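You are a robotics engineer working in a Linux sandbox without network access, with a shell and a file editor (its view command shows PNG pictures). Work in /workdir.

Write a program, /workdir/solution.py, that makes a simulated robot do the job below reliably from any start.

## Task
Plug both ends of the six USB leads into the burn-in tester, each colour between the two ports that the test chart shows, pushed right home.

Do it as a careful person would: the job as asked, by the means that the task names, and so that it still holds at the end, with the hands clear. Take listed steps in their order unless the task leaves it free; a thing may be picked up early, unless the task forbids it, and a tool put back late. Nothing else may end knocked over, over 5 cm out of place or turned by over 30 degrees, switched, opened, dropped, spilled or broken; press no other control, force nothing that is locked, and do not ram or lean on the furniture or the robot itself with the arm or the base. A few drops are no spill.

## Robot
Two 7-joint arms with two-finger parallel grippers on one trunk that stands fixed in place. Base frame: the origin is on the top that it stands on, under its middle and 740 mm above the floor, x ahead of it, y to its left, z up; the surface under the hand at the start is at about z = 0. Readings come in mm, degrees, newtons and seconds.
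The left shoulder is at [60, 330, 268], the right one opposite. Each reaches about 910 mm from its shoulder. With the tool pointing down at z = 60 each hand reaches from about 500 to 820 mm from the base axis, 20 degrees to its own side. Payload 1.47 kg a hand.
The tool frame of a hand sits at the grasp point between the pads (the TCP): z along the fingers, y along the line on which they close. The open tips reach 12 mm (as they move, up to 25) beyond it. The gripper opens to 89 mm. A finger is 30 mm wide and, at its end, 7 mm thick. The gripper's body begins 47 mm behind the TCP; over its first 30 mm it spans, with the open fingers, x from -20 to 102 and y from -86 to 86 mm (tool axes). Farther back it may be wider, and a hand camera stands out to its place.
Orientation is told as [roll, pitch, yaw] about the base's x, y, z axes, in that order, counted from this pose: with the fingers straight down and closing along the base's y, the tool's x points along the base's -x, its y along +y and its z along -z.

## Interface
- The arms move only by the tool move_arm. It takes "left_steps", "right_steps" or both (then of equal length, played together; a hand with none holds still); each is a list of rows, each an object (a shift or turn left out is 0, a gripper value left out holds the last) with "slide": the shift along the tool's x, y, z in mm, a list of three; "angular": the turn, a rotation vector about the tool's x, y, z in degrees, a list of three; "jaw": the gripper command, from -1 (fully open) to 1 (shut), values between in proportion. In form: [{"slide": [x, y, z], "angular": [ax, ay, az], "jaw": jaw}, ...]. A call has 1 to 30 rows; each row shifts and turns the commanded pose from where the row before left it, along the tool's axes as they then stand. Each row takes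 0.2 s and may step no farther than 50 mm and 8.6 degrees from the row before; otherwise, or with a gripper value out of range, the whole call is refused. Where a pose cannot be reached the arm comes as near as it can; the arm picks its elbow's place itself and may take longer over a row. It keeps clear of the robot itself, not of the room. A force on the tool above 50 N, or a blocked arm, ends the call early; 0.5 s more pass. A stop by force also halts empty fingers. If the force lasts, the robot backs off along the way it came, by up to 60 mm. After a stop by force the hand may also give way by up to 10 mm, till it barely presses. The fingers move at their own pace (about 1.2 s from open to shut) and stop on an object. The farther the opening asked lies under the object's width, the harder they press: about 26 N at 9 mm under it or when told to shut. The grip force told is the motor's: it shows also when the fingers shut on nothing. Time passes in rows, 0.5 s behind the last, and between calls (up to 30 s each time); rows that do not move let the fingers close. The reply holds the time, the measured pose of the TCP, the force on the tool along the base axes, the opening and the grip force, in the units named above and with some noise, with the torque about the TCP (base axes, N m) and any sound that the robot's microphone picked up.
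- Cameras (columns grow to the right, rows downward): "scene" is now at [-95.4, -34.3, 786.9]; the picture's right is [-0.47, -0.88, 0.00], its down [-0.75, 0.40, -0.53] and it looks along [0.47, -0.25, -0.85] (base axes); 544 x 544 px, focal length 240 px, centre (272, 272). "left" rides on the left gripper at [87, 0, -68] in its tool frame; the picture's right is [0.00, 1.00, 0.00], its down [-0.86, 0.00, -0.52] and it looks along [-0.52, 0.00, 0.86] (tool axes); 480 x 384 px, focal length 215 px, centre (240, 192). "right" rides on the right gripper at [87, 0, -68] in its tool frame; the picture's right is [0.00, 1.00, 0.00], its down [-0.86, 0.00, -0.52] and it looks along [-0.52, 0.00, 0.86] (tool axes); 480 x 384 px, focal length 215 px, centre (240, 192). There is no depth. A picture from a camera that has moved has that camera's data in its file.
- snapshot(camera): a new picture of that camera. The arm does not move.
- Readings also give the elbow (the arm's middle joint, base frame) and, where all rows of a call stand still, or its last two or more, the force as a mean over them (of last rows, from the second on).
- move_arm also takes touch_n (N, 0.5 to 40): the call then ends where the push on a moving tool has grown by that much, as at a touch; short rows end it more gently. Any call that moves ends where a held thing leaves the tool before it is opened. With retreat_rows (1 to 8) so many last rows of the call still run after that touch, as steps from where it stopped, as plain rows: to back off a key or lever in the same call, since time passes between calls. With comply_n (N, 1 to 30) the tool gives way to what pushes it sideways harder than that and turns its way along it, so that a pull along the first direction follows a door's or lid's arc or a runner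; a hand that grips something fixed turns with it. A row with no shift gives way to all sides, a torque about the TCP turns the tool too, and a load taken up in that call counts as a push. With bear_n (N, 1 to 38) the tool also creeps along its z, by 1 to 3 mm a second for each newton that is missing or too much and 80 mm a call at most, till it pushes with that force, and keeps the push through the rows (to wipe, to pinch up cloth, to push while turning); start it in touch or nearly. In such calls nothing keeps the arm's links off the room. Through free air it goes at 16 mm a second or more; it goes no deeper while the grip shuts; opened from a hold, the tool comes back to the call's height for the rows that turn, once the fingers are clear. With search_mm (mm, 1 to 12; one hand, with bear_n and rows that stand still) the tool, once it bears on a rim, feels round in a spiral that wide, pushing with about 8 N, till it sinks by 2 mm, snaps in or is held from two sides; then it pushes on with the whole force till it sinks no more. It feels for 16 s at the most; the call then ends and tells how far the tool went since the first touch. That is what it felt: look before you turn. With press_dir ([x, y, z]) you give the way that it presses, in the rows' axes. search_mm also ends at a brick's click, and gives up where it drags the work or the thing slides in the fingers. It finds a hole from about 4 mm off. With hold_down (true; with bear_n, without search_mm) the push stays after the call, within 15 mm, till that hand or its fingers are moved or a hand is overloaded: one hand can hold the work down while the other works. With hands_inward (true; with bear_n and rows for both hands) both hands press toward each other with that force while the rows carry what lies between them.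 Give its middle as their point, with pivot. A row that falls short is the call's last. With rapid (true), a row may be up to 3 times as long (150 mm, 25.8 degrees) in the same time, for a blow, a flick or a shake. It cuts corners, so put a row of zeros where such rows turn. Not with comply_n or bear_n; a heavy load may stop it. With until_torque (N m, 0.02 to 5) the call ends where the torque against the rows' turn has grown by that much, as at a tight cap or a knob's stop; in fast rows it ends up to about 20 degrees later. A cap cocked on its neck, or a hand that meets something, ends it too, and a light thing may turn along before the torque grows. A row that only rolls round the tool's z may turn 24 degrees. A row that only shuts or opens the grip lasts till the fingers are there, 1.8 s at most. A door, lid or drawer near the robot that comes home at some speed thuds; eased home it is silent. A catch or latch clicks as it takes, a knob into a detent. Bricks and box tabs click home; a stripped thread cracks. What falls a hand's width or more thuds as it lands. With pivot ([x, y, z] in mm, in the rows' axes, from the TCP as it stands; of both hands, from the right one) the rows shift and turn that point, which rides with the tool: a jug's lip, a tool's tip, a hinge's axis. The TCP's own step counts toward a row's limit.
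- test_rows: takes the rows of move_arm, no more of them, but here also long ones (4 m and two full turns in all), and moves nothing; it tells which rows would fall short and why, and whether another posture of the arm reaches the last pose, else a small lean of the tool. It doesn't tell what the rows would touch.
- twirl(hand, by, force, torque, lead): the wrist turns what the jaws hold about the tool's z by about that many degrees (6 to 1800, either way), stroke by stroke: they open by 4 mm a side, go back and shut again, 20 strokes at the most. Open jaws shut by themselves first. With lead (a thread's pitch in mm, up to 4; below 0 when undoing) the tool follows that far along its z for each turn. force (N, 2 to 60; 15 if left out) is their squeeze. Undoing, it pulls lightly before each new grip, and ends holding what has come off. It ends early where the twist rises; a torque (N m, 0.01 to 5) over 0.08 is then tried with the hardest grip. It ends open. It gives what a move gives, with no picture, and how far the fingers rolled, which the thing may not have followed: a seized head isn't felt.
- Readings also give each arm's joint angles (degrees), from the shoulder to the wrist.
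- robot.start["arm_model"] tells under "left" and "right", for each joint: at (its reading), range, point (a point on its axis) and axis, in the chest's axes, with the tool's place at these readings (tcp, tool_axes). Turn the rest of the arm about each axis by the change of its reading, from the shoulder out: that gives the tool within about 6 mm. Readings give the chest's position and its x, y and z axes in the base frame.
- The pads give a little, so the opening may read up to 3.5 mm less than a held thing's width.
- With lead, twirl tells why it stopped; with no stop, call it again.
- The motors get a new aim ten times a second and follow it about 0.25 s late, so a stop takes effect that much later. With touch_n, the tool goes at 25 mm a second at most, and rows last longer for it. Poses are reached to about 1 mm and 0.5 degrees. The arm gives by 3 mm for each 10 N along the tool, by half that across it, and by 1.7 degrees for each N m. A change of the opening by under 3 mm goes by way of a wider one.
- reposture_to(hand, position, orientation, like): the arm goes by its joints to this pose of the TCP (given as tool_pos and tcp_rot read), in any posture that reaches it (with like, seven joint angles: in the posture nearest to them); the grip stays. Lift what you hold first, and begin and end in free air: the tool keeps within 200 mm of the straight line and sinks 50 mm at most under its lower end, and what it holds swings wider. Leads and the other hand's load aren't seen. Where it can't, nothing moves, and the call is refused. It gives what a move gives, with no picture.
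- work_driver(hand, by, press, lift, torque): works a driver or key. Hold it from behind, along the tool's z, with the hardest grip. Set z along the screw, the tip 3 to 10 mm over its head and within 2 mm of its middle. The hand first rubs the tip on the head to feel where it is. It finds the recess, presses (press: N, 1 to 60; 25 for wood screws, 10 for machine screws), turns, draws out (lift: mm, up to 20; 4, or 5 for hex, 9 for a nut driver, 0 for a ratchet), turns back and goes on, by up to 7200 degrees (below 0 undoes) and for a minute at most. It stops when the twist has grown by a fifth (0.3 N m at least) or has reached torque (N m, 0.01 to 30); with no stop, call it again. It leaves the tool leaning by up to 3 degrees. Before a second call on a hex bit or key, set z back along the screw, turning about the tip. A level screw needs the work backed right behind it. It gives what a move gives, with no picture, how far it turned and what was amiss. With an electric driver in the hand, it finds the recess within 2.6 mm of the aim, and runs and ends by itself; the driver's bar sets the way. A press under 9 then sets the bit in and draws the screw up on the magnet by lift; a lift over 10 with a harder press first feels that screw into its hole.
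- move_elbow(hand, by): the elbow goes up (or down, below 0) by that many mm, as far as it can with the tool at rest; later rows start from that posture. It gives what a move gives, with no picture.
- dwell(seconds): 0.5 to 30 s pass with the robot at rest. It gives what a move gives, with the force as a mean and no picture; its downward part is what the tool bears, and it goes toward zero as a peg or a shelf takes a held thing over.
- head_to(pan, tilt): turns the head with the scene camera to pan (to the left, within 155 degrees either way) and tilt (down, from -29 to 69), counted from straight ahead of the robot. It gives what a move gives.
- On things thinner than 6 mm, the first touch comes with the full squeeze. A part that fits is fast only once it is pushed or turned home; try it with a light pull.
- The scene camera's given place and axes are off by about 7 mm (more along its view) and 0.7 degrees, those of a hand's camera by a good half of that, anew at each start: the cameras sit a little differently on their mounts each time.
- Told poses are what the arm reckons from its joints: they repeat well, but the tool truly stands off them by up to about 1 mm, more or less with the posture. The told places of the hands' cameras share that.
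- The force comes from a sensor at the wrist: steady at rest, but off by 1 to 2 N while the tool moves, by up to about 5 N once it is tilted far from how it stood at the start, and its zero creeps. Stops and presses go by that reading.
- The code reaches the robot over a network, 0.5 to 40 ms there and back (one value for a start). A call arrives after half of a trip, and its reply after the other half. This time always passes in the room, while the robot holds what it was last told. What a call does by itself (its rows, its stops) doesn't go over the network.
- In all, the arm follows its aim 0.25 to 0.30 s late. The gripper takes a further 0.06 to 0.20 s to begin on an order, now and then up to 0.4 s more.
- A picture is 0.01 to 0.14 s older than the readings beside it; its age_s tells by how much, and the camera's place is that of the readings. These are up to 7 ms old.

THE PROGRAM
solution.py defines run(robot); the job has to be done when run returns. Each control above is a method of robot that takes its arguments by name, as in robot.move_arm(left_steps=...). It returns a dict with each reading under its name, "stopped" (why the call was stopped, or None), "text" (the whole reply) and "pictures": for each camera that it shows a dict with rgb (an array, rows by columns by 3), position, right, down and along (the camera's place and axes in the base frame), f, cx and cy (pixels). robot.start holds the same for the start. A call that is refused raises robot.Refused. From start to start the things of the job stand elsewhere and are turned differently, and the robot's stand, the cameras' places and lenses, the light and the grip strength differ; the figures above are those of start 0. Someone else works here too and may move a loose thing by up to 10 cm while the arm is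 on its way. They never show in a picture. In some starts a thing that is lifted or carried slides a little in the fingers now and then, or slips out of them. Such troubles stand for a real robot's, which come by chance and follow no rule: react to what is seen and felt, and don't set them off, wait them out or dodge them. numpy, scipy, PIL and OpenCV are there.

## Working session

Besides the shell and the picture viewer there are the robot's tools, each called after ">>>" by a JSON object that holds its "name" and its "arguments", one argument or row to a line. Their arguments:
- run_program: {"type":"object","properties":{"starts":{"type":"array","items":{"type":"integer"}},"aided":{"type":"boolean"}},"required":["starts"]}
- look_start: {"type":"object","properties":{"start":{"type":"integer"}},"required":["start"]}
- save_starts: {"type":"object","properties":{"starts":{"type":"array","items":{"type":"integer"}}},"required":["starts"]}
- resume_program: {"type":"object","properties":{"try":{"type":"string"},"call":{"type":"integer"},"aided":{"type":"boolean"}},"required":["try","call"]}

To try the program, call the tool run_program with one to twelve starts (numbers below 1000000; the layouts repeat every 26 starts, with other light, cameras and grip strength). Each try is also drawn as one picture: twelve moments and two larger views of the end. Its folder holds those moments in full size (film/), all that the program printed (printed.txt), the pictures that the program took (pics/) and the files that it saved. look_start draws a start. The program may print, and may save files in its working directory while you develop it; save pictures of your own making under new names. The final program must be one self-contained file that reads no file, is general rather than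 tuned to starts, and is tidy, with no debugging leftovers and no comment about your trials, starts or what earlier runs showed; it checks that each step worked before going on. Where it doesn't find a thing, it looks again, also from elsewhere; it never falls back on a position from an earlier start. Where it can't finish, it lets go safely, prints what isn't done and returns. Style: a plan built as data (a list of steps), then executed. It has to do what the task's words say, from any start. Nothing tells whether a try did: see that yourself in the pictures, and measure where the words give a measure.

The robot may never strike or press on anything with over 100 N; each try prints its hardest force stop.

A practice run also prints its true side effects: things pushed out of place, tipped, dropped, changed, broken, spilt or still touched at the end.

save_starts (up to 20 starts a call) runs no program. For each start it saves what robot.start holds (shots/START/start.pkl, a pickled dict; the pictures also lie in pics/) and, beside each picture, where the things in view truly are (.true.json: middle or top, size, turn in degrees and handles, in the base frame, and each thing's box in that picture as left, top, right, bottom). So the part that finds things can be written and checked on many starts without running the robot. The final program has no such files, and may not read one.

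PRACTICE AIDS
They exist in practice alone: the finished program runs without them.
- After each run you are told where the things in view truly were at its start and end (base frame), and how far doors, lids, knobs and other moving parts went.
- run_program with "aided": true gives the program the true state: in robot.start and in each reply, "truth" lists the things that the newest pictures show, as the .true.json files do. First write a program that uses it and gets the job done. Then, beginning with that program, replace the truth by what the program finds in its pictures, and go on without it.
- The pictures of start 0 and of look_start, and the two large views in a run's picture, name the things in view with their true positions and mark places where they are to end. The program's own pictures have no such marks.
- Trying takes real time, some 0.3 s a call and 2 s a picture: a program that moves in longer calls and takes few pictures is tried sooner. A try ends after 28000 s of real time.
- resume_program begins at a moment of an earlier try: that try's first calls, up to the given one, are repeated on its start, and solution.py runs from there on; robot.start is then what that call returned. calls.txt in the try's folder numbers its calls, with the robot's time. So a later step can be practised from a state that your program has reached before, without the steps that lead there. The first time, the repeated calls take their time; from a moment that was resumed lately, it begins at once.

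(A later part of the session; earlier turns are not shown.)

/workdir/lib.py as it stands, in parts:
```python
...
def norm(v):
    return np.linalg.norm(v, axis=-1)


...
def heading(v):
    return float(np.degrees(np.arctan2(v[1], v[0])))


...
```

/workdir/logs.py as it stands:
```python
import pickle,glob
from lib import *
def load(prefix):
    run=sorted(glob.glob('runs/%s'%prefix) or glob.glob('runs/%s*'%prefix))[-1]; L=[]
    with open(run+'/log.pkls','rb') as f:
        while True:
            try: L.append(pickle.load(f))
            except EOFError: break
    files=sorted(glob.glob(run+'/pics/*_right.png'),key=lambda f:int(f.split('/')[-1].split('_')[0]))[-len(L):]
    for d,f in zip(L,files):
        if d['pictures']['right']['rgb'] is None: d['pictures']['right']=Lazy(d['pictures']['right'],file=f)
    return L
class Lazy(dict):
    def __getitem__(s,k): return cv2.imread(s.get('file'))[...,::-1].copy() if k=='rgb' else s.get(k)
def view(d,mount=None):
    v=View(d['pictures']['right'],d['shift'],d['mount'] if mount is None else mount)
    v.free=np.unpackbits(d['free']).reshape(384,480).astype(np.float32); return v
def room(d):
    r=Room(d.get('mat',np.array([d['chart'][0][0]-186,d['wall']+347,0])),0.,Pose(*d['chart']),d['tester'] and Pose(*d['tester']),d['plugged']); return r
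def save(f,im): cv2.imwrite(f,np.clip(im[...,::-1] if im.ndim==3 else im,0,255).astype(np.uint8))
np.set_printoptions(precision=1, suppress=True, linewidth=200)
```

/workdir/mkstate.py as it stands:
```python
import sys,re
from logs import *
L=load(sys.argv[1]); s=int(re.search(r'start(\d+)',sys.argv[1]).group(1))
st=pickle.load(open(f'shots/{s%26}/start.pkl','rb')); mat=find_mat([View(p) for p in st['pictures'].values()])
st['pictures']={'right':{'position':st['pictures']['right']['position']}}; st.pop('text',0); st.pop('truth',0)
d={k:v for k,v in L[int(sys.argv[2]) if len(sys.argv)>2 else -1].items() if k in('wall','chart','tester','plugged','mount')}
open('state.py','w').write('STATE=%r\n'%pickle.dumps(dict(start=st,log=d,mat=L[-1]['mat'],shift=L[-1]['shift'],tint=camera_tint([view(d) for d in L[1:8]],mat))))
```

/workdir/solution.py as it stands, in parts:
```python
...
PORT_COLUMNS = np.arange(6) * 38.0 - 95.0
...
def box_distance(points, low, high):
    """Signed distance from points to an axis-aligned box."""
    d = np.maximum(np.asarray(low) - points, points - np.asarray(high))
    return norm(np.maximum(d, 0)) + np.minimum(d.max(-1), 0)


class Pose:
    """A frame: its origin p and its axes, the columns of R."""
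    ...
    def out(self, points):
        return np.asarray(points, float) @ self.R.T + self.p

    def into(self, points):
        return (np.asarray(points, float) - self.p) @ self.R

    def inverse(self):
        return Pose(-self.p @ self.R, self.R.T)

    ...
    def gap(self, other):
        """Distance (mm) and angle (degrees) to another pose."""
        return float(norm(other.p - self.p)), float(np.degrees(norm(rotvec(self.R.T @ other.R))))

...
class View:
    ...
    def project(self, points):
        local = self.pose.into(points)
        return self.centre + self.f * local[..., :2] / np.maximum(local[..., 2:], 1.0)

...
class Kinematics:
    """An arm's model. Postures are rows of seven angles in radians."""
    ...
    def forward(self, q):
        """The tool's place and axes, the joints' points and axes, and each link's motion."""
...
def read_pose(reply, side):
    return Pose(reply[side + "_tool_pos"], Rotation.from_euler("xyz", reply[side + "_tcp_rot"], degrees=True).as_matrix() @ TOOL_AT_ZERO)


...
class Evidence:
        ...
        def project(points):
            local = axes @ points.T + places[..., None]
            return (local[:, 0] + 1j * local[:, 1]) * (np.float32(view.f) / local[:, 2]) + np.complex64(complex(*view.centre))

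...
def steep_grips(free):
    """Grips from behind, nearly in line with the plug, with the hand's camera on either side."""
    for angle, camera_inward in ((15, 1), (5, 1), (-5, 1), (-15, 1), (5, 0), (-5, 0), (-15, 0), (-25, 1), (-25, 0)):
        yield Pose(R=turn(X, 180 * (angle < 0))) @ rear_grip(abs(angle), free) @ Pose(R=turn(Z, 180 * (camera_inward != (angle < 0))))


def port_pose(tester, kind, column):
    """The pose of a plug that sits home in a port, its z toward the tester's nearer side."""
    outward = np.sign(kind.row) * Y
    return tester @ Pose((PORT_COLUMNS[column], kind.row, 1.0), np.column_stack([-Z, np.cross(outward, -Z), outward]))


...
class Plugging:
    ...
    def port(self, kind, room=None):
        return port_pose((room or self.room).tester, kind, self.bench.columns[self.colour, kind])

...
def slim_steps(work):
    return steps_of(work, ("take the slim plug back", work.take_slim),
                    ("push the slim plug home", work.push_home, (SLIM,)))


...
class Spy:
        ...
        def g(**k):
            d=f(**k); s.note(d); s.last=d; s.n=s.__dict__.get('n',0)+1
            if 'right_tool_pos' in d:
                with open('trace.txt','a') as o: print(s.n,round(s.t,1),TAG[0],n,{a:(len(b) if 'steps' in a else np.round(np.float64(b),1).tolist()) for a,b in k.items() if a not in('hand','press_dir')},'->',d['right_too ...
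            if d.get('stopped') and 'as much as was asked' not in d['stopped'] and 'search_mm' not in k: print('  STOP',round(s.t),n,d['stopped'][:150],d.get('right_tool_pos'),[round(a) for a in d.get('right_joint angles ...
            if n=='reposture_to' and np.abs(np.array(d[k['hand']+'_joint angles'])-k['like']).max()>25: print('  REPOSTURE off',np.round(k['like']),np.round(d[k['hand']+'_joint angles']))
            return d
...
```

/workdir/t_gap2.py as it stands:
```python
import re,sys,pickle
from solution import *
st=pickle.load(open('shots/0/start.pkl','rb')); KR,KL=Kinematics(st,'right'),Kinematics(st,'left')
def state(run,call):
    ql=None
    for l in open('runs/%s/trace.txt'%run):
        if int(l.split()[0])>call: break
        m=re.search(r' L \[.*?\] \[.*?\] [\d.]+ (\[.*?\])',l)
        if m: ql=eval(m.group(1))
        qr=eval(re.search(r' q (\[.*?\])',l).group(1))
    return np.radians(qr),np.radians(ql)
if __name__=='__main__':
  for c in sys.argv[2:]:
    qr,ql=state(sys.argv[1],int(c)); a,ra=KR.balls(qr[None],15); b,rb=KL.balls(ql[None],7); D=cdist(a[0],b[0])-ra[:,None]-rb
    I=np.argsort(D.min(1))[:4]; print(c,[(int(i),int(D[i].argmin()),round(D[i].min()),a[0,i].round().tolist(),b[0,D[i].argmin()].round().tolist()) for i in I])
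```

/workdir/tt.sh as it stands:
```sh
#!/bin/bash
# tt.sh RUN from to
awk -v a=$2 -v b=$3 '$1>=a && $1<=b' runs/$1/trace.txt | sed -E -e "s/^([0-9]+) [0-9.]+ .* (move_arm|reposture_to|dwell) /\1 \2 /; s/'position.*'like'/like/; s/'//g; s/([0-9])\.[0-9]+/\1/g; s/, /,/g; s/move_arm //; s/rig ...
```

View /workdir/runs/047_start264/film.png

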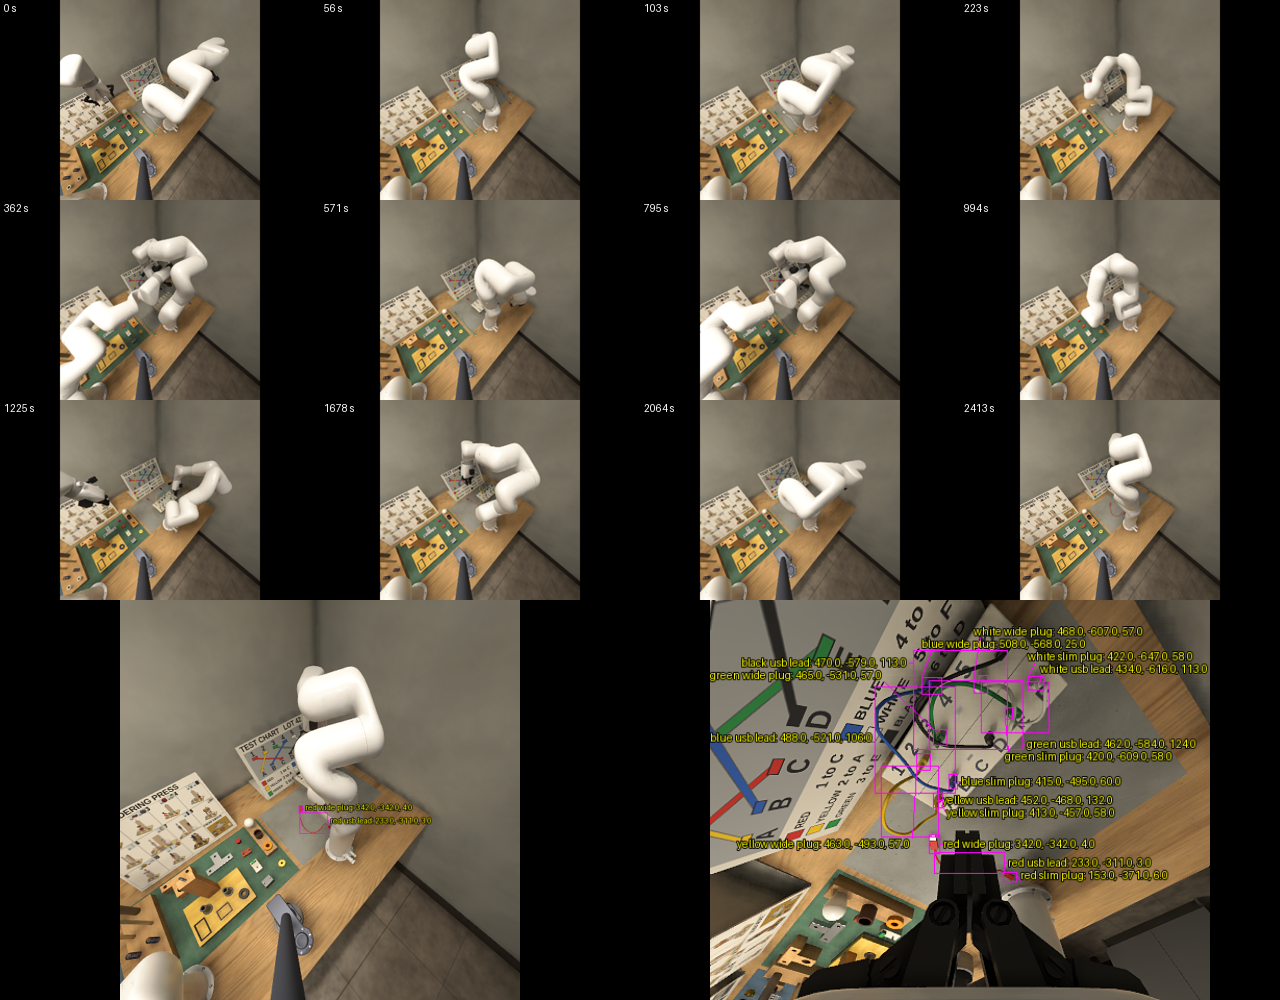

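```bash
cd /workdir && export OMP_NUM_THREADS=1 OPENBLAS_NUM_THREADS=1 && ./tt.sh 047_start264 1084 1110 150 | sed -E 's/RP \{like: [^}]*\}/RP/'; n=$(grep -m1 "hand on something" runs/047_start264/trace.txt | cut -d' ' -f1); ./tt.sh 047_start264 $((n-1)) $((n+1)) 250; python t_gap2.py 047_start264 $n | sed 's/\.0//g'; python - <<'E'
from logs import *
L=load('047_start264'); p=None
for i,d in enumerate(L):
    t=d['tester']
    if t and (p is None or norm(t[0]-p)>8): p=t[0]; print(i,d['tag'],p,round(heading(t[1][:,0])))
print(L[-1]['mat'])
E
```

```text
1084 {R5} -> [198,-608,280] [0,-14,42] q [-115,-34,32,133,28,88,45] F [0,0,0] w 21   
1085 RP -> [307,-519,321] [-8,-19,83] q [-80,-30,21,128,28,93,33] F [0,0,0] w 21   
1086 RP -> [361,-401,353] [-17,-20,124] q [-42,-27,7,123,27,96,23] F [0,0,0] w 21   
1087 RP -> [364,-277,376] [-25,-19,163] q [-8,-23,-4,118,26,101,11] F [0,0,0] w 21   
1088 RP -> [463,-518,331] [-6,11,139] q [-7,-18,-17,121,-3,63,18] F [-0,0,0] w 21   
1089 RP -> [504,-683,369] [8,44,145] q [-4,-12,-32,124,-31,25,23] F [-0,0,0] w 21   
1090 RP -> [526,-692,395] [37,59,-171] q [-2,-8,-45,128,-54,-13,23] F [-0,0,0] w 21   
1091 RP -> [482,-588,351] [40,60,-137] q [-3,-2,-58,130,-91,-52,37] F [-0,0,0] w 21   
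1092 RP -> [504,-654,397] [53,9,-107] q [6,16,-73,97,-110,-58,20] F [-0,0,0] w 21   
1093 RP -> [244,-682,270] [8,-12,-123] q [12,40,-105,109,-138,-70,21] F [0,0,0] w 21   
1094 RP -> [193,-609,279] [0,-0,-134] q [14,38,-112,116,-144,-82,26] F [-0,0,0] w 21   
1095 {R9} -> [159,-537,85] [0,-0,-134] q [21,35,-105,152,-133,-49,13] F [0,0,-0] w 21   
1096 {R5} -> [159,-537,41] [0,-0,-134] q [10,30,-91,154,-128,-40,9] F [0,0,0] w 21   
1097 {R7,touch_n: 3} -> [159,-537,25] [0,-0,-134] q [5,29,-85,154,-125,-36,6] F [0,0,1] w 21  stopped in row 7 (right hand): the force on the tool cha
1098 {R1} -> [159,-537,26] [0,-0,-134] q [5,29,-85,154,-125,-36,6] F [-0,0,0] w 21   
1099 {R1} -> [159,-537,26] [0,-0,-134] q [5,29,-85,154,-125,-36,6] F [-0,0,0] w 12   
1100 {R25,touch_n: 6} -> [258,-536,245] [0,-0,-134] q [33,48,-116,126,-138,-82,35] F [-0,0,0] w 12   
1101 {R1} -> [274,-553,244] [0,-0,-134] q [29,47,-111,122,-137,-82,36] F [0,0,-0] w 12   
1102 {R1} -> [274,-552,244] [0,-0,-134] q [29,47,-111,122,-136,-82,36] F [-0,0,0] w 12   
1103 RP -> [408,-621,272] [28,0,-125] q [35,30,-104,114,-126,-57,38] F [-0,0,0] w 12   
1104 RP -> [559,-574,300] [54,10,-117] q [43,-3,-81,120,-120,-15,31] F [-11,0,-7] w 12   
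1105 RP -> [603,-501,449] [73,24,-118] q [51,-36,-59,125,-113,26,24] F [-1,0,-0] w 12 pop  
1106 RP -> [607,-477,447] [50,40,-147] q [63,-37,-57,120,-88,49,29] F [-1,0,-0] w 12   
1107 RP -> [560,-400,391] [19,28,-174] q [78,-42,-56,115,-64,76,33] F [-0,0,0] w 12   
1108 RP -> [454,-382,492] [10,28,-167] q [68,-53,-34,112,-49,89,20] F [-0,0,0] w 12   
1109 RP -> [332,-478,507] [-0,29,-161] q [37,-61,-31,111,-24,92,-13] F [0,0,-0] w 12   
1110 {R3} -> [314,-468,508] [-0,29,-161] q [35,-63,-29,113,-23,94,-12] F [-0,0,-0] w 12   
877 {L8,R8,bear_n: 22,hands_inward: 1} -> [298,-665,42] [-3,-14,-178] q [-41,16,-10,130,-9,47,-45] F [-0,-18,-3] w 0 L [297,-393,67] [0,26,-8] 0 [64,56,9,69,1,34,69]   
878 {L8,R8,bear_n: 22,hands_inward: 1} -> [298,-690,42] [-3,-14,-178] q [-42,19,-10,126,-9,48,-47] F [0,-0,0] w 0 L [297,-417,57] [1,0,0] 0 [66,63,8,56,0,40,70]  stopped in row 8 (left hand): the arm was blocked (hand on something outside); the comma
879 {L4,R4} -> [298,-690,42] [-3,-14,-178] q [-42,19,-10,126,-9,48,-47] F [-0,0,-0] w 0 L [297,-417,55] [1,0,-0] 0 [66,64,9,56,0,39,70]   
878 [(2, 16, 57, [117, -267, 268], [271, -256, 259]), (3, 16, 65, [134, -282, 334], [271, -256, 259]), (1, 16, 97, [83, -304, 268], [271, -256, 259]), (4, 17, 101, [131, -320, 400], [303, -311, 304])]
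1 measure the tester 19 [ 242.8 -451.6   50. ] -90
45 yellow lead: get the tester out of the way 522 [ 249.5 -445.5   50. ] -88
59 blue lead: get the tester out of the way 702 [ 237.6 -448.8   49.9] -91
93 black lead: get the tester out of the way 1270 [ 295.4 -397.4   50.3] -89
110 red lead: get the tester out of the way 1567 [ 303.2 -560.2   49.7] -89
149 red lead: measure the tester 1972 [ 441.4 -550.5   48.6] -87
[ 281.7 -445.9    0. ]
```

```bash
cd /workdir && export OMP_NUM_THREADS=1 OPENBLAS_NUM_THREADS=1; cat > t_carry.py <<'E'
import re,sys
from logs import *
import solution as S
K=S.Kinematics(pickle.load(open('shots/0/start.pkl','rb')),'right'); Z0=[]; N=0
for run in sorted(r for a in sys.argv[1:] for r in glob.glob('runs/%s*'%a)):
    L=[d for d in load(run[5:]) if d['tester']]; T=np.array([int(d['tag'].split()[-1]) for d in L]); pq=None; cur=None; res={}
    for l in open(run+'/trace.txt'):
        q=np.radians(eval(re.search(r' q (\[.*?\])',l).group(1))); w=float(re.search(r' w ([\d.]+)',l).group(1)); n=int(l.split()[0]); t=float(l.split()[1])
        if ('give it to' in l or 'lay it down' in l) and 5<w<18:
            if cur is None: cur=n; res[cur]=[999,0,None,0]; N+=1
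            d=L[max(0,np.searchsorted(T,t)-1)]; p=K.forward(np.linspace(pq,q,12))[0]
            if 'reposture' in l and res[cur][2] is None and ' L [' not in l: res[cur][2]=round(p[0,2]); Z0.append(round(p[0,2]))
            res[cur][3]=max(res[cur][3],round(norm(eval(re.search(r' F (\[.*?\])',l).group(1))),1))
            if d['plugged']:
                u=[a for a,_ in d['plugged']]; g=S.box_distance(S.Pose(*d['tester']).into(p),(min(u)-25,-50,-999),(max(u)+25,50,400))
                if g.min()<res[cur][0]: res[cur][:2]=round(g.min()),round(p[g<0,2].min() if g.min()<0 else 0)
        else: cur=None
        pq=q
    o=[(n,*v[:3],float(v[3])) for n,v in res.items() if v[0]<0 or v[3]>3]
    if o: print(run[5:],o)
print(N,len(Z0),np.percentile(Z0,[0,2,5,10,25,50]))
E
python t_carry.py 045 046 047
```

```text
045_start208 [(599, 33, 0, 363, 3.2)]
045_start212 [(998, -34, 341, 361, 14.1)]
045_start217 [(783, -4, 446, 479, 2.1), (939, -6, 430, 479, 1.5)]
045_start226 [(118, 999, 0, 361, 3.5)]
045_start227 [(530, -6, 256, 243, 1.4)]
046_start237 [(535, -33, 355, 360, 2.2)]
046_start238 [(957, -46, 345, 365, 0.9)]
046_start248 [(80, 999, 0, None, 3.1), (153, 34, 0, None, 3.4), (228, 25, 0, None, 3.9), (353, 25, 0, 478, 4.1), (533, 20, 0, 362, 5.4), (696, 22, 0, 360, 4.8)]
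046_start249 [(965, -9, 332, None, 1.4)]
046_start252 [(519, 19, 0, None, 3.1), (598, 23, 0, 482, 3.5)]
046_start253 [(498, -18, 256, 243, 1.3), (948, -5, 335, None, 0.8)]
046_start257 [(72, 999, 0, 245, 4.3), (185, -1, 447, 362, 4.3), (286, 82, 0, 244, 4.6)]
047_start262 [(466, -11, 240, 246, 2.2)]
047_start264 [(1101, -45, 242, 243, 13.6)]
047_start276 [(224, 22, 0, 364, 4.5), (518, 22, 0, 362, 4.7)]
047_start278 [(671, 14, 0, 244, 3.3), (890, 27, 0, 368, 3.2)]
047_start279 [(735, 18, 0, None, 3.7), (882, 19, 0, 247, 3.4), (1077, 31, 0, 361, 3.4)]
265 138 [241.  242.  243.  243.7 246.  362. ]
```

```bash
cd /workdir && export OMP_NUM_THREADS=1 OPENBLAS_NUM_THREADS=1 && ./tt.sh 047_start279 262 284 150 | sed -E 's/RP \{like: [^}]*\}/RP/' | grep -v " L \[" ; echo;  ./tt.sh 047_start279 533 567 170 | sed -E 's/RP \{like: [^}]*\}/RP/'; grep -E "^(green|yellow|white) (slim|wide|lying)" runs/047_start279/notes.txt | cut -c1-80
```

```text
263 {R1} -> [477,-390,260] [0,-30,-177] q [-5,16,0,91,-4,104,-8] F [0,-0,-1] w 21   
264 {R4} -> [477,-391,370] [0,-30,-177] q [-5,18,0,69,-5,123,-10] F [0,-0,-0] w 21   
265 RP -> [393,-379,440] [11,-21,-175] q [28,-8,-23,88,-16,119,-7] F [0,-0,-1] w 21   
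266 RP -> [360,-405,369] [-0,-19,-158] q [63,-32,-49,108,-26,114,-5] F [0,-0,-1] w 21   
267 {R3} -> [328,-396,339] [0,-19,-158] q [58,-39,-44,119,-26,111,-1] F [-0,-0,-1] w 21   
268 {R9} -> [351,-388,281] [0,-19,-158] q [61,-36,-50,125,-27,101,0] F [0,-0,-1] w 21   
269 {R1} -> [351,-388,281] [0,-19,-158] q [61,-36,-50,125,-27,101,0] F [0,-0,-0] w 12   
273 {R15} -> [321,-468,121] [-0,14,-179] q [26,-72,-67,165,-67,63,13] F [-0,-0,-1] w 12   
274 {R6} -> [330,-468,97] [-0,14,-179] q [30,-68,-74,165,-72,58,16] F [-0,-0,-0] w 12   
276 {R5} -> [317,-469,97] [-0,14,179] q [25,-70,-73,167,-72,60,15] F [0,-0,-0] w 12   
277 {R5,touch_n: 4} -> [317,-469,94] [-0,14,179] q [25,-69,-73,167,-73,59,15] F [0,-0,0] w 12  stopped in row 4 (right hand): the force on the tool ch
278 {R3,bear_n: 12,search_mm: 5} -> [322,-467,81] [-0,23,-177] q [19,-70,-83,171,-83,48,8] F [0,0,7] w 12  stopped in row 3 (right hand): it sank and 
279 {R6,bear_n: 22} -> [323,-467,74] [-0,24,-177] q [19,-69,-86,171,-86,45,8] F [-4,0,15] w 12   
280 {R2} -> [322,-467,75] [-0,24,-177] q [19,-69,-86,171,-85,46,8] F [-4,0,10] w 12   
281 {R2} -> [321,-467,75] [-0,24,-177] q [19,-69,-85,171,-85,46,8] F [-1,0,4] w 12   
282 {R2} -> [321,-466,75] [-0,23,-177] q [19,-69,-85,171,-85,46,8] F [0,-0,-0] w 12   
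283 {R4} -> [321,-466,94] [-0,23,-177] q [17,-71,-79,172,-78,49,6] F [0,-0,-0] w 12   
284 {R1} -> [321,-466,94] [-0,23,-177] q [17,-71,-79,172,-78,49,6] F [-0,-0,-0] w 25   

533 RP -> [370,-335,369] [0,-20,-157] q [104,-57,-54,103,-36,129,29] F [0,-0,-2] w 21   
534 {R6} -> [319,-335,339] [0,-19,-157] q [96,-64,-48,117,-33,126,35] F [0,-0,-2] w 21   
535 {R9} -> [342,-325,281] [0,-19,-157] q [98,-66,-56,123,-39,119,34] F [0,-0,-2] w 21   
536 {R1} -> [342,-325,281] [0,-19,-157] q [98,-66,-56,123,-39,119,34] F [0,-0,-2] w 12   
537 {L1} -> [342,-325,281] [0,-19,-157] q [98,-66,-56,123,-39,119,34] F [0,-0,-2] w 12 L [320,-316,236] [-0,-0,-0] 24 [62,44,9,112,1,-66,-152]   
538 {L13} -> [342,-325,281] [0,-19,-157] q [98,-66,-56,123,-39,119,34] F [0,-0,-2] w 12 L [272,-34,509] [-0,-0,0] 24 [57,-44,4,160,5,-26,-91]   
539 RP -> [343,-325,281] [0,-19,-157] q [98,-66,-56,123,-39,119,34] F [0,-0,-2] w 12 L [471,430,509] [0,0,-0] 24 [-14,-44,3,160,6,-26,-9
540 {R13} -> [309,-294,121] [0,14,-174] q [65,-96,-63,174,-75,89,52] F [0,-0,-1] w 12   
541 {R6} -> [318,-293,97] [0,14,-174] q [65,-94,-71,174,-84,87,53] F [0,-0,-1] w 12   
543 {R4} -> [306,-294,97] [0,14,-176] q [62,-94,-70,176,-82,87,55] F [0,-0,-2] w 12   
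544 {R5,touch_n: 4} -> [307,-295,95] [-0,15,-176] q [62,-95,-70,176,-83,87,55] F [0,-0,-1] w 12  stopped in row 4 (right hand): the force on the tool changed by as much a
545 {R3,bear_n: 12,search_mm: 5} -> [315,-303,82] [1,21,-179] q [50,-79,-70,181,-90,67,57] F [1,-2,5] w 12  stopped in row 3 (right hand): it sank and bears again,or is h
546 {R6,bear_n: 22} -> [315,-305,74] [2,22,179] q [49,-77,-73,182,-94,66,58] F [-7,-1,15] w 12   
547 {R2} -> [315,-306,75] [2,22,179] q [49,-77,-73,182,-93,66,58] F [-0,-1,1] w 12  stopped in row 1 (right hand): the arm was blocked (hand on something outside); the co
548 {R4} -> [316,-306,94] [2,22,179] q [53,-90,-71,181,-90,79,57] F [0,-0,-2] w 12   
549 {R1} -> [316,-306,94] [2,22,179] q [53,-90,-71,181,-90,79,57] F [0,-0,-2] w 25   
550 {R4} -> [304,-305,151] [2,22,179] q [57,-96,-49,178,-69,87,56] F [0,-0,-2] w 25   
551 {L1} -> [304,-305,151] [2,22,179] q [57,-96,-49,178,-69,87,56] F [0,-0,-2] w 25 L [471,429,510] [-0,0,-0] 24 [-15,-44,3,160,7,-26,-94]   
552 {R4} -> [437,-291,279] [2,22,179] q [85,-70,-49,141,-65,86,57] F [0,-0,-2] w 25   
553 RP -> [384,-363,325] [8,17,-179] q [49,-56,-31,141,-41,80,32] F [0,-0,-2] w 25   
554 RP -> [358,-381,318] [8,7,-179] q [16,-44,-14,140,-19,77,9] F [0,-0,-2] w 25   
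555 RP -> [363,-392,279] [0,-0,-179] q [-12,-33,0,138,0,75,-12] F [1,-1,-2] w 25   
556 {R3} -> [340,-387,273] [0,0,-179] q [-12,-38,0,143,0,76,-12] F [0,-0,-2] w 25   
558 {R9} -> [343,-394,273] [0,0,-130] q [0,-38,-10,142,-6,76,-56] F [0,-0,-2] w 25   
560 {R15} -> [342,-381,273] [0,-0,130] q [-23,-39,10,142,6,76,33] F [0,-0,-2] w 25   
562 {R10} -> [497,-317,266] [-0,-29,-175] q [-11,19,16,86,-5,106,1] F [0,-0,-1] w 25   
563 {R21,touch_n: 6} -> [425,-322,84] [-0,-29,-175] q [-12,17,15,121,-5,73,1] F [1,-0,-2] w 25   
564 {R1} -> [425,-322,84] [-0,-29,-175] q [-12,17,15,121,-5,73,1] F [1,-0,-2] w 0   
565 {R1} -> [425,-322,84] [-0,-29,-175] q [-12,17,15,121,-5,73,1] F [1,-0,-2] w 25   
566 {R4} -> [440,-321,140] [-0,-29,-175] q [-12,14,15,114,-4,82,0] F [1,-0,-2] w 25   
567 {L1} -> [440,-321,140] [-0,-29,-175] q [-12,14,15,114,-4,82,0] F [0,-0,-2] w 25 L [471,429,510] [-0,0,0] 24 [-15,-44,3,160,7,-26,-94]   
green lying 0.66 0.32 None [0. 0. 1.]
green lying 0.63 0.34 None [-0. -0.  1.]
green wide 1.2 15.9 ['snap'] [-1.1 -5.6]
green slim -2.0 15.7 [''] [ -3.2 -11.3]
white lying 0.65 0.34 None [-0.  0.  1.]
white wide 3.3 4.5 [''] [ 2.8 -0.2]
white wide -0.7 -0.4 [''] [-11.4  -1.7]
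white wide 0.6 15.9 ['snap'] [ 6.4 -9.6]
white slim 0.4 7.1 ['snap'] [-2.4 -9.6]
yellow lying 0.66 0.34 None [-0.  0.  1.]
yellow wide 0.5 15.0 ['snap'] [-2.1 -6.8]
yellow slim -2.2 16.5 [''] [ 13.7 -12. ]
green lying 0.64 0.34 None [ 0. -0.  1.]
green wide -0.4 17.0 ['snap'] [-1.1 -3.4]
green slim -0.1 5.9 ['snap'] [-0.6 -6.2]
```

```bash
cd /workdir && export OMP_NUM_THREADS=1 OPENBLAS_NUM_THREADS=1 && sed -n '1,150p' src/p7_survey.py | sed -n '/def views_of/,/def read_chart/p'; sed -n '/^def match_marks/,/^def search_tester/p' src/p4_tester.py; python - <<'E'
from logs import *
L=load('047_start279'); p=None
for i,d in enumerate(L[:110]):
    t=d['tester']
    if t and (p is None or norm(t[0]-p)>5): p=t[0]; print(i,d['tag'].replace(' lead:','').replace('the ','')[:24],d['tag'].split()[-1],p,round(heading(t[1][:,0])),end=' | ')
E
```

```text
def match_marks(view, tester, reach):
    """Labels and ports found within reach of where they should be: their places on the tester and their pixels."""
    scale, margin = 2, 12
    points = tester.out(face_grid(scale, margin))
    ink, shown = inkiness(view.sample(points), 19), view.shows(points)
    places, pixels = [], []
    for u in PORT_COLUMNS:
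        for v, half_u, half_v in ((LABEL_ROW, 11, 11), (-LABEL_ROW, 11, 11), (WIDE.row, 10, 6), (SLIM.row, 9, 5)):
            c, r = int((u - half_u + 120) * scale), int((v - half_v + 60) * scale)
            w, h, spare = 2 * half_u * scale + 1, 2 * half_v * scale + 1, reach * scale
            c1, r1 = c + margin * scale, r + margin * scale
            if not shown[r1:r1 + h, c1:c1 + w].all():
                continue
            window = ink[r1 - spare:r1 + h + spare, c1 - spare:c1 + w + spare]
            score, place = peak(cv2.matchTemplate(window, FINE_FACE[r:r + h, c:c + w], cv2.TM_CCOEFF_NORMED))
            if score > (0.78 if half_v > 10 else 0.88) and np.abs(place - spare).max() < spare and window.max() > 0.3:
                places.append((u, v, 0.0))
                pixels.append(view.project(tester.out(np.r_[(u, v) + (place - spare) / scale, 0])))
    return np.reshape(places, (-1, 3)), np.reshape(pixels, (-1, 2))


def fit_tester(views, tester, mount=None, felt=None):
    """Refines the tester's pose on its marks, and the camera's mount with it if one is given.

    Its top is made to pass through the point `felt`. Gives the pose, the mount and the number of marks that agree.
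    """
    free_mount, agree = mount is not None, 0
    for reach in (8, 3):
        marks = [match_marks(view, tester, reach) for view in views]
        if sum(len(places) for places, _ in marks) < 4:
            return tester, mount, 0

        def posed(x):
            pose = tester.nudged(x[:6])
            return pose if felt is None else pose.shifted(pose.into(felt)[2] * Z)

        def misses(x):
            pose = posed(x)
            if free_mount:
                for view in views:
                    view.pose = view.told.nudged(x[6:])
            return np.concatenate([view.project(pose.out(places)) - pixels for view, (places, pixels) in zip(views, marks)])

        def residuals(x):
            pose = tester.nudged(x[:6])
            upright = np.r_[(pose.p[2] - TESTER_SIZE[2] - 0.3) / 0.8, pose.R[:2, 2] / 0.006]
            return np.r_[misses(x).ravel() / 0.3, upright, x[6:] / np.repeat([4.0, 0.5], 3)[:len(x) - 6]]

        x = least_squares(residuals, np.r_[np.zeros(6), mount if free_mount else []], loss="soft_l1", f_scale=1.5).x
        agree = int((norm(misses(x)) < 1.2).sum())
        tester, mount = posed(x), x[6:] if free_mount else None
    return tester, mount, agree


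1 measure tester 19 19 [ 357.7 -408.4   50. ] -93 | 25 green measure tester 253 253 [ 368.2 -410.1   50.3] -90 | 44 green measure tester 529 529 [ 354.8 -412.6   50. ] -90 | 47 green measure tester 576 576 [ 386.8 -395.1   49.9] -87 | 67 white push wide plug hom 772 [ 376.1 -391.4   50.6] -85 | 69 yellow get tester out of 845 [ 355.3 -388.    50. ] -82 | 75 yellow pick it up 879 879 [ 364.5 -383.7   50. ] -84 | 83 yellow measure tester 10 1043 [ 348.5 -387.9   50. ] -87 | 86 yellow measure tester 10 1070 [ 387.4 -383.7   50. ] -85 | 
```

```bash
cd /workdir && export OMP_NUM_THREADS=1 OPENBLAS_NUM_THREADS=1 && grep -n "def " src/p7_survey.py | tr '\n' ' '; sed -n '/def check_tester/,/^$/p;/def track_tester/,/^$/p;/def measure/,/^$/p' src/p7_survey.py; python - <<'E'
from logs import *
import solution as S
L=load('047_start279'); ims=[]
for i in (82,83,84,85,86,87):
    d=L[i]; v=view(d); T=Pose(*L[86]['tester']) if i>82 else Pose(*L[83]['tester']); im=v.rgb.copy()*1.2
    for u in PORT_COLUMNS:
        for w in (24,-24): cv2.circle(im,tuple(np.int32(v.project(T.out((u,w,0))).round())),2,(255,0,255),1)
    ims.append(cv2.resize(im[:300,40:440],None,fx=1.4,fy=1.4,interpolation=cv2.INTER_CUBIC))
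save('tmp/a.png',np.vstack([np.hstack(ims[i:i+3]) for i in (0,3)]))
E
```

```text
6:    def __init__(self, robot): 21:    def photograph(self, choices): 35:    def read_chart(self): 46:    def find_tester(self): 57:    def feel_tester(self): 69:    def calibrate(self): 90:    def evidence(self, view, colour): 94:    def survey_leads(self): 108:    def lead(self, colour): 116:    def other_discs(self, colour): 119:    def locate_slim(self, colour): 139:    def locate_hanging(self, colour, views, expected): 144:    def track_tester(self, views, tolerance): 158:    def check_tester(self): 176:    def views_of(self, target, distance, slants, count, height=FREE_HEIGHT): 191:        def merit(choice):     def track_tester(self, views, tolerance):
        """Checks in pictures that the tester stands where it did, and follows it if not. Tells whether it has moved."""
        known = self.room.tester
        tester, _, agree = fit_tester(views, known)
        if agree < 6:
            nearest = min(views, key=lambda view: norm(view.pose.p - known.p))
            rough, _ = search_tester(nearest, known.p, 110, heading(known.R[:, 0]) + np.arange(-30, 31, 3))
            tester, _, agree = fit_tester(views, rough)
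        moved = agree >= 6 and norm(tester.out([(-95, 0, 0), (95, 0, 0)]) - known.out([(-95, 0, 0), (95, 0, 0)])).max() > tolerance
        self.room.tester = tester if moved else known
        if self.room.tester.gap(known)[0] > 40:    # someone else has given it a new place
            self.home = self.home.shifted(tester.p - known.p)
        return moved

    def check_tester(self):
        """Measures anew where the tester stands."""
        for reach in (20, 170):
            known, views = self.room.tester, []
            for facings in ((0, 20, -20), (50, 80, 30), (-50, -80, -30)):
                try:
                    views += self.photograph([sight(known.p, far, facing, slant)] for far in (220, 300, 360) for facing in facings for slant in (-15, -30))
                except NoWay:
                    continue
            for view in views:
                rough, _ = search_tester(view, known.p, reach, heading(known.R[:, 0]) + np.arange(-30, 31, 3))
                tester, _, agree = fit_tester(views, rough)
                if agree >= 14:
                    self.room.tester = tester
                    return views
            self.find_tester()
        raise Trouble("the tester's marks are not clear")
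```

View /workdir/tmp/a.png

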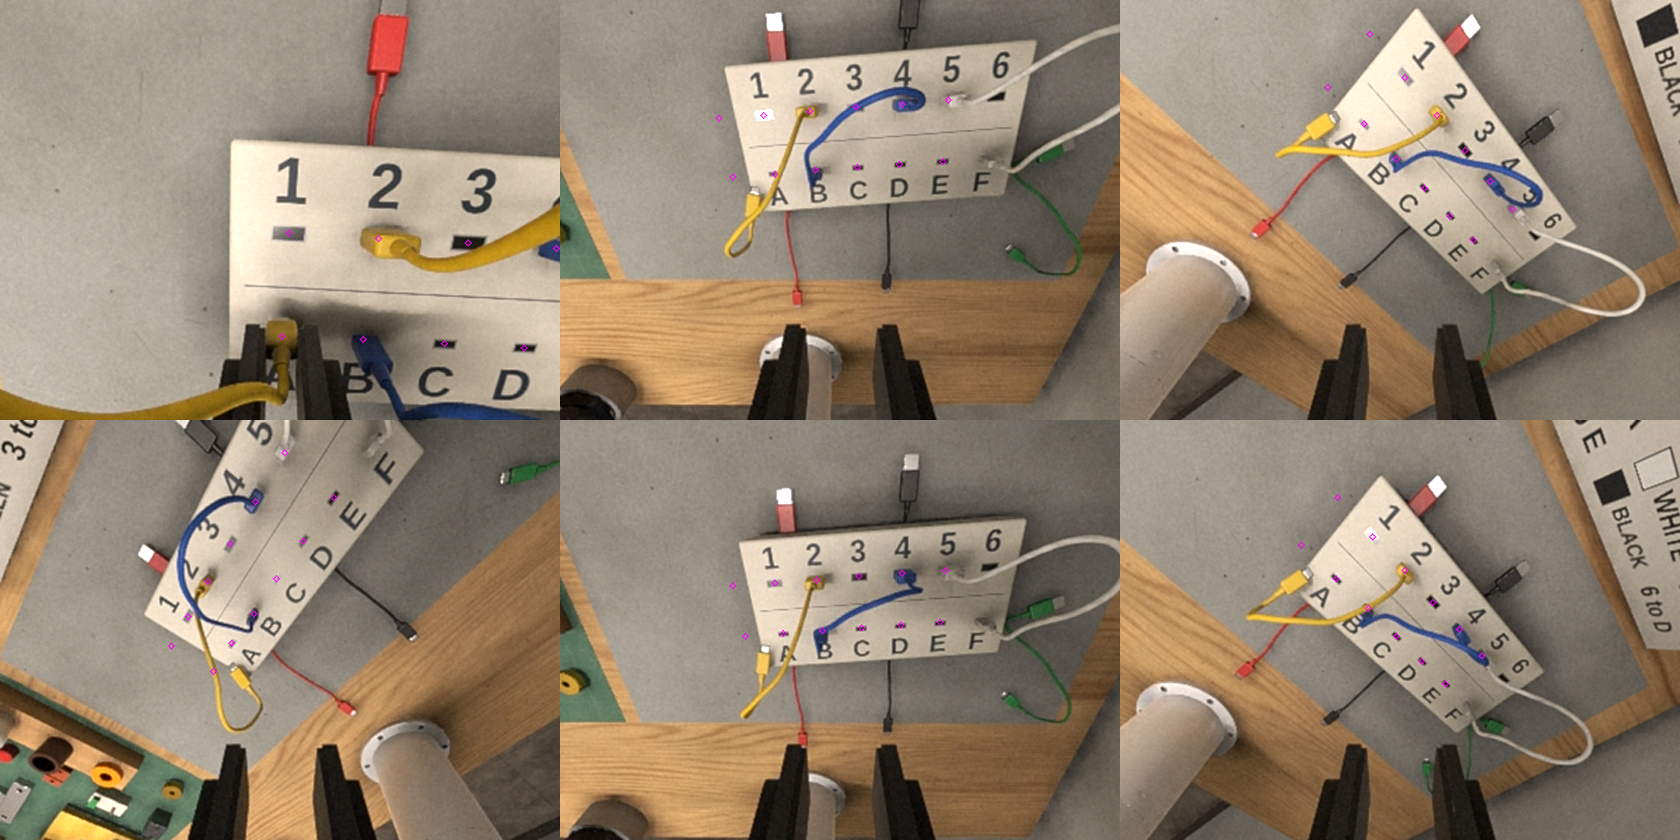

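```bash
cd /workdir && export OMP_NUM_THREADS=1 OPENBLAS_NUM_THREADS=1; cat > t_held.py <<'E'
import re,sys
from logs import *
import solution as S
def cases(prefixes):
  for run in sorted(r for a in prefixes for r in glob.glob('runs/%s*'%a)):
    L=[d for d in load(run[5:]) if 'slim plug home' in d['tag']]; N=[l.split() for l in open(run+'/notes.txt') if l.split()[1]=='slim']
    if len(L)!=len(N): continue
    for k,(d,n) in enumerate(zip(L,N)):
        if k and N[k-1][0]==n[0] and int(d['tag'].split()[-1])-int(L[k-1]['tag'].split()[-1])<60: continue
        tool=S.read_pose(d['reply'],'right'); port=S.port_pose(S.Pose(*d['tester']),S.SLIM,0)
        G=list(S.steep_grips(7.5)); i=int(np.argmin([(port@g).gap(tool)[1] for g in G]))
        yield run[-3:],n[0],float(n[2]),float(n[3]),'snap' in n[4],i,d,tool@G[i].inverse()
if __name__=='__main__':
    C=list(cases(sys.argv[1:])); import collections
    print(len(C),collections.Counter((c[5],'in' if c[2]>2.5 else 'rim',c[4]) for c in C))
    print([(c[0],c[1][:3],c[2],c[5],int(c[4])) for c in C if c[2]<2.5 or not c[4]])
    ims=[]; sel=[c for c in C if not c[4]]+[c for c in C if c[4] and c[2]<2.5 and c[5]==0][:8]+[c for c in C if c[2]>2.5 and c[5]==0][::9]
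    for r,col,first,last,ok,i,d,P in sel[:21]:
        v=view(d); c=v.project(P.p); im=cv2.resize(cv2.getRectSubPix(v.rgb,(64,64),tuple(c)),None,fx=3.5,fy=3.5,interpolation=cv2.INTER_CUBIC); im*=210/np.percentile(im,97)
        for p in [(0,a*6.1,b*3.5) for a in(-1,1) for b in (-1,1)]+[(7,a*4.1,0) for a in(-1,1)]: cv2.circle(im,tuple(np.int32((v.project(P.out(p))-c+32)*3.5)),1,(255,0,255),1)
        cv2.putText(im,'%s %s %.1f %d g%d'%(r,col[:3],first,ok,i),(2,12),0,.45,(255,0,0),1); ims.append(im)
    while len(ims)%7: ims.append(ims[0]*0)
    save('tmp/a.png',np.vstack([np.hstack(ims[i:i+7]) for i in range(0,len(ims),7)]))
E
python t_held.py 046 047
```

```text
143 Counter({(0, 'rim', True): 55, (1, 'rim', True): 45, (2, 'rim', True): 32, (3, 'rim', True): 8, (0, 'rim', False): 2, (0, 'in', False): 1})
[('234', 'blu', -1.7, 1, 1), ('234', 'whi', -0.1, 0, 1), ('234', 'gre', 0.0, 1, 1), ('234', 'yel', -1.5, 1, 1), ('234', 'bla', 0.2, 0, 1), ('234', 'red', 0.4, 1, 1), ('237', 'whi', 0.0, 0, 1), ('237', 'blu', -0.6, 0, 1), ('237', 'gre', 0.4, 0, 1), ('237', 'red', -1.2, 0, 1), ('237', 'yel', 0.8, 1, 1), ('237', 'bla', 0.6, 0, 1), ('238', 'bla', -2.3, 1, 1), ('238', 'whi', 1.4, 0, 1), ('238', 'yel', -0.5, 1, 1), ('238', 'blu', -1.3, 1, 1), ('238', 'gre', -0.4, 1, 1), ('238', 'red', -0.7, 0, 1), ('242', 'red', -1.6, 3, 1), ('242', 'whi', -3.0, 2, 1), ('242', 'yel', -0.8, 2, 1), ('242', 'blu', -0.7, 3, 1), ('242', 'gre', -0.3, 3, 1), ('242', 'bla', -1.3, 2, 1), ('243', 'bla', -1.1, 2, 1), ('243', 'whi', -0.1, 2, 1), ('243', 'yel', -1.2, 2, 1), ('243', 'gre', -0.6, 2, 1), ('243', 'blu', -2.3, 1, 1), ('243', 'red', 0.4, 2, 1), ('246', 'red', 0.5, 1, 1), ('246', 'whi', -1.0, 2, 1), ('246', 'yel', -1.1, 0, 1), ('246', 'blu', -0.5, 0, 1), ('246', 'bla', 0.6, 1, 1), ('246', 'gre',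 -0.6, 1, 1), ('248', 'whi', -0.5, 1, 1), ('248', 'yel', -2.5, 0, 1), ('248', 'gre', -0.4, 1, 1), ('248', 'blu', -0.8, 0, 1), ('248', 'bla', -0.5, 1, 1), ('248', 'red', 0.6, 2, 1), ('249', 'yel', 1.4, 2, 1), ('249', 'blu', -0.0, 3, 1), ('249', 'gre', -0.9, 2, 1), ('249', 'red', -1.0, 2, 1), ('249', 'bla', -1.5, 3, 1), ('252', 'yel', -1.7, 2, 1), ('252', 'red', -2.6, 2, 1), ('252', 'whi', -1.0, 1, 1), ('252', 'blu', 0.8, 2, 1), ('252', 'gre', -0.7, 1, 1), ('252', 'bla', -0.1, 2, 1), ('253', 'blu', -0.3, 0, 1), ('253', 'gre', -1.9, 0, 1), ('253', 'yel', -1.7, 0, 1), ('253', 'bla', -0.7, 1, 1), ('253', 'red', 0.1, 1, 1), ('253', 'whi', 5.4, 0, 0), ('254', 'yel', -0.1, 0, 1), ('254', 'whi', -0.6, 0, 1), ('254', 'bla', -2.3, 0, 1), ('254', 'gre', -0.2, 0, 1), ('254', 'blu', -1.0, 0, 1), ('254', 'red', -1.7, 0, 1), ('257', 'red', 0.0, 0, 1), ('257', 'yel', -0.1, 1, 1), ('257', 'bla', -1.1, 0, 1), ('257', 'whi', 0.2, 0, 1), ('257', 'blu', -2.0, 1, 1), ('257', 'gre', -1.2, 0, 1), ('261', 'red', -1.0, 1, 1), ('261', 'bla', -1.3, 1, 1), ('261', 'whi', -1.5, 0, 1), ('261', 'yel', 0.4, 2, 1), ('261', 'gre', -1.5, 0, 1), ('261', 'blu', -2.4, 1, 1), ('262', 'bla', -0.1, 0, 1), ('262', 'whi', 0.1, 0, 1), ('262', 'red', -0.7, 0, 1), ('262', 'yel', -1.3, 0, 1), ('262', 'gre', -1.2, 1, 1), ('262', 'blu', -1.0, 0, 1), ('264', 'whi', -0.9, 0, 1), ('264', 'yel', -0.1, 2, 1), ('264', 'blu', 1.0, 2, 1), ('264', 'gre', 0.3, 0, 1), ('264', 'bla', -0.8, 1, 1), ('265', 'whi', -1.5, 0, 1), ('265', 'gre', 0.4, 0, 1), ('265', 'blu', -1.3, 1, 1), ('265', 'yel', -2.2, 0, 1), ('265', 'bla', -2.0, 0, 1), ('265', 'red', -1.6, 0, 1), ('266', 'red', -0.5, 2, 1), ('266', 'bla', -3.6, 1, 1), ('266', 'whi', -0.1, 1, 1), ('266', 'yel', -0.6, 2, 1), ('266', 'gre', -1.2, 1, 1), ('266', 'blu', -2.2, 2, 1), ('271',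 'bla', -0.4, 0, 1), ('271', 'whi', 0.4, 1, 1), ('271', 'red', -3.0, 0, 1), ('271', 'yel', -1.2, 0, 1), ('271', 'blu', -0.6, 0, 1), ('271', 'gre', -0.5, 1, 1), ('273', 'yel', 0.3, 1, 1), ('273', 'bla', -2.2, 1, 1), ('273', 'whi', -1.6, 0, 1), ('273', 'gre', -0.3, 1, 1), ('273', 'blu', -1.6, 2, 1), ('273', 'red', 1.9, 0, 1), ('275', 'yel', -2.5, 3, 1), ('275', 'blu', -0.9, 3, 1), ('275', 'gre', -1.6, 2, 1), ('275', 'red', 0.1, 2, 1), ('275', 'whi', -0.8, 0, 1), ('275', 'bla', 1.1, 2, 1), ('276', 'red', -2.0, 1, 1), ('276', 'whi', -0.5, 2, 1), ('276', 'yel', -1.5, 0, 1), ('276', 'gre', -3.2, 2, 1), ('276', 'blu', -2.3, 1, 1), ('276', 'bla', -1.4, 1, 1), ('278', 'yel', -1.2, 2, 1), ('278', 'red', -1.0, 3, 1), ('278', 'whi', 0.3, 1, 1), ('278', 'blu', -0.4, 2, 1), ('278', 'gre', -0.4, 1, 1), ('278', 'bla', -1.7, 2, 1), ('279', 'blu', 0.4, 0, 1), ('279', 'gre', -2.0, 0, 0), ('279', 'whi', 0.4, 0, 1), ('279', 'yel', -2.2, 0, 0), ('279', 'gre', -0.1, 0, 1), ('279', 'bla', 1.4, 1, 1), ('279', 'red', 0.2, 0, 1), ('282', 'bla', -0.8, 1, 1), ('282', 'yel', -2.6, 0, 1), ('282', 'red', -0.6, 0, 1), ('282', 'whi', -0.4, 1, 1), ('282', 'gre', -1.4, 1, 1), ('282', 'blu', -1.9, 0, 1)]
```

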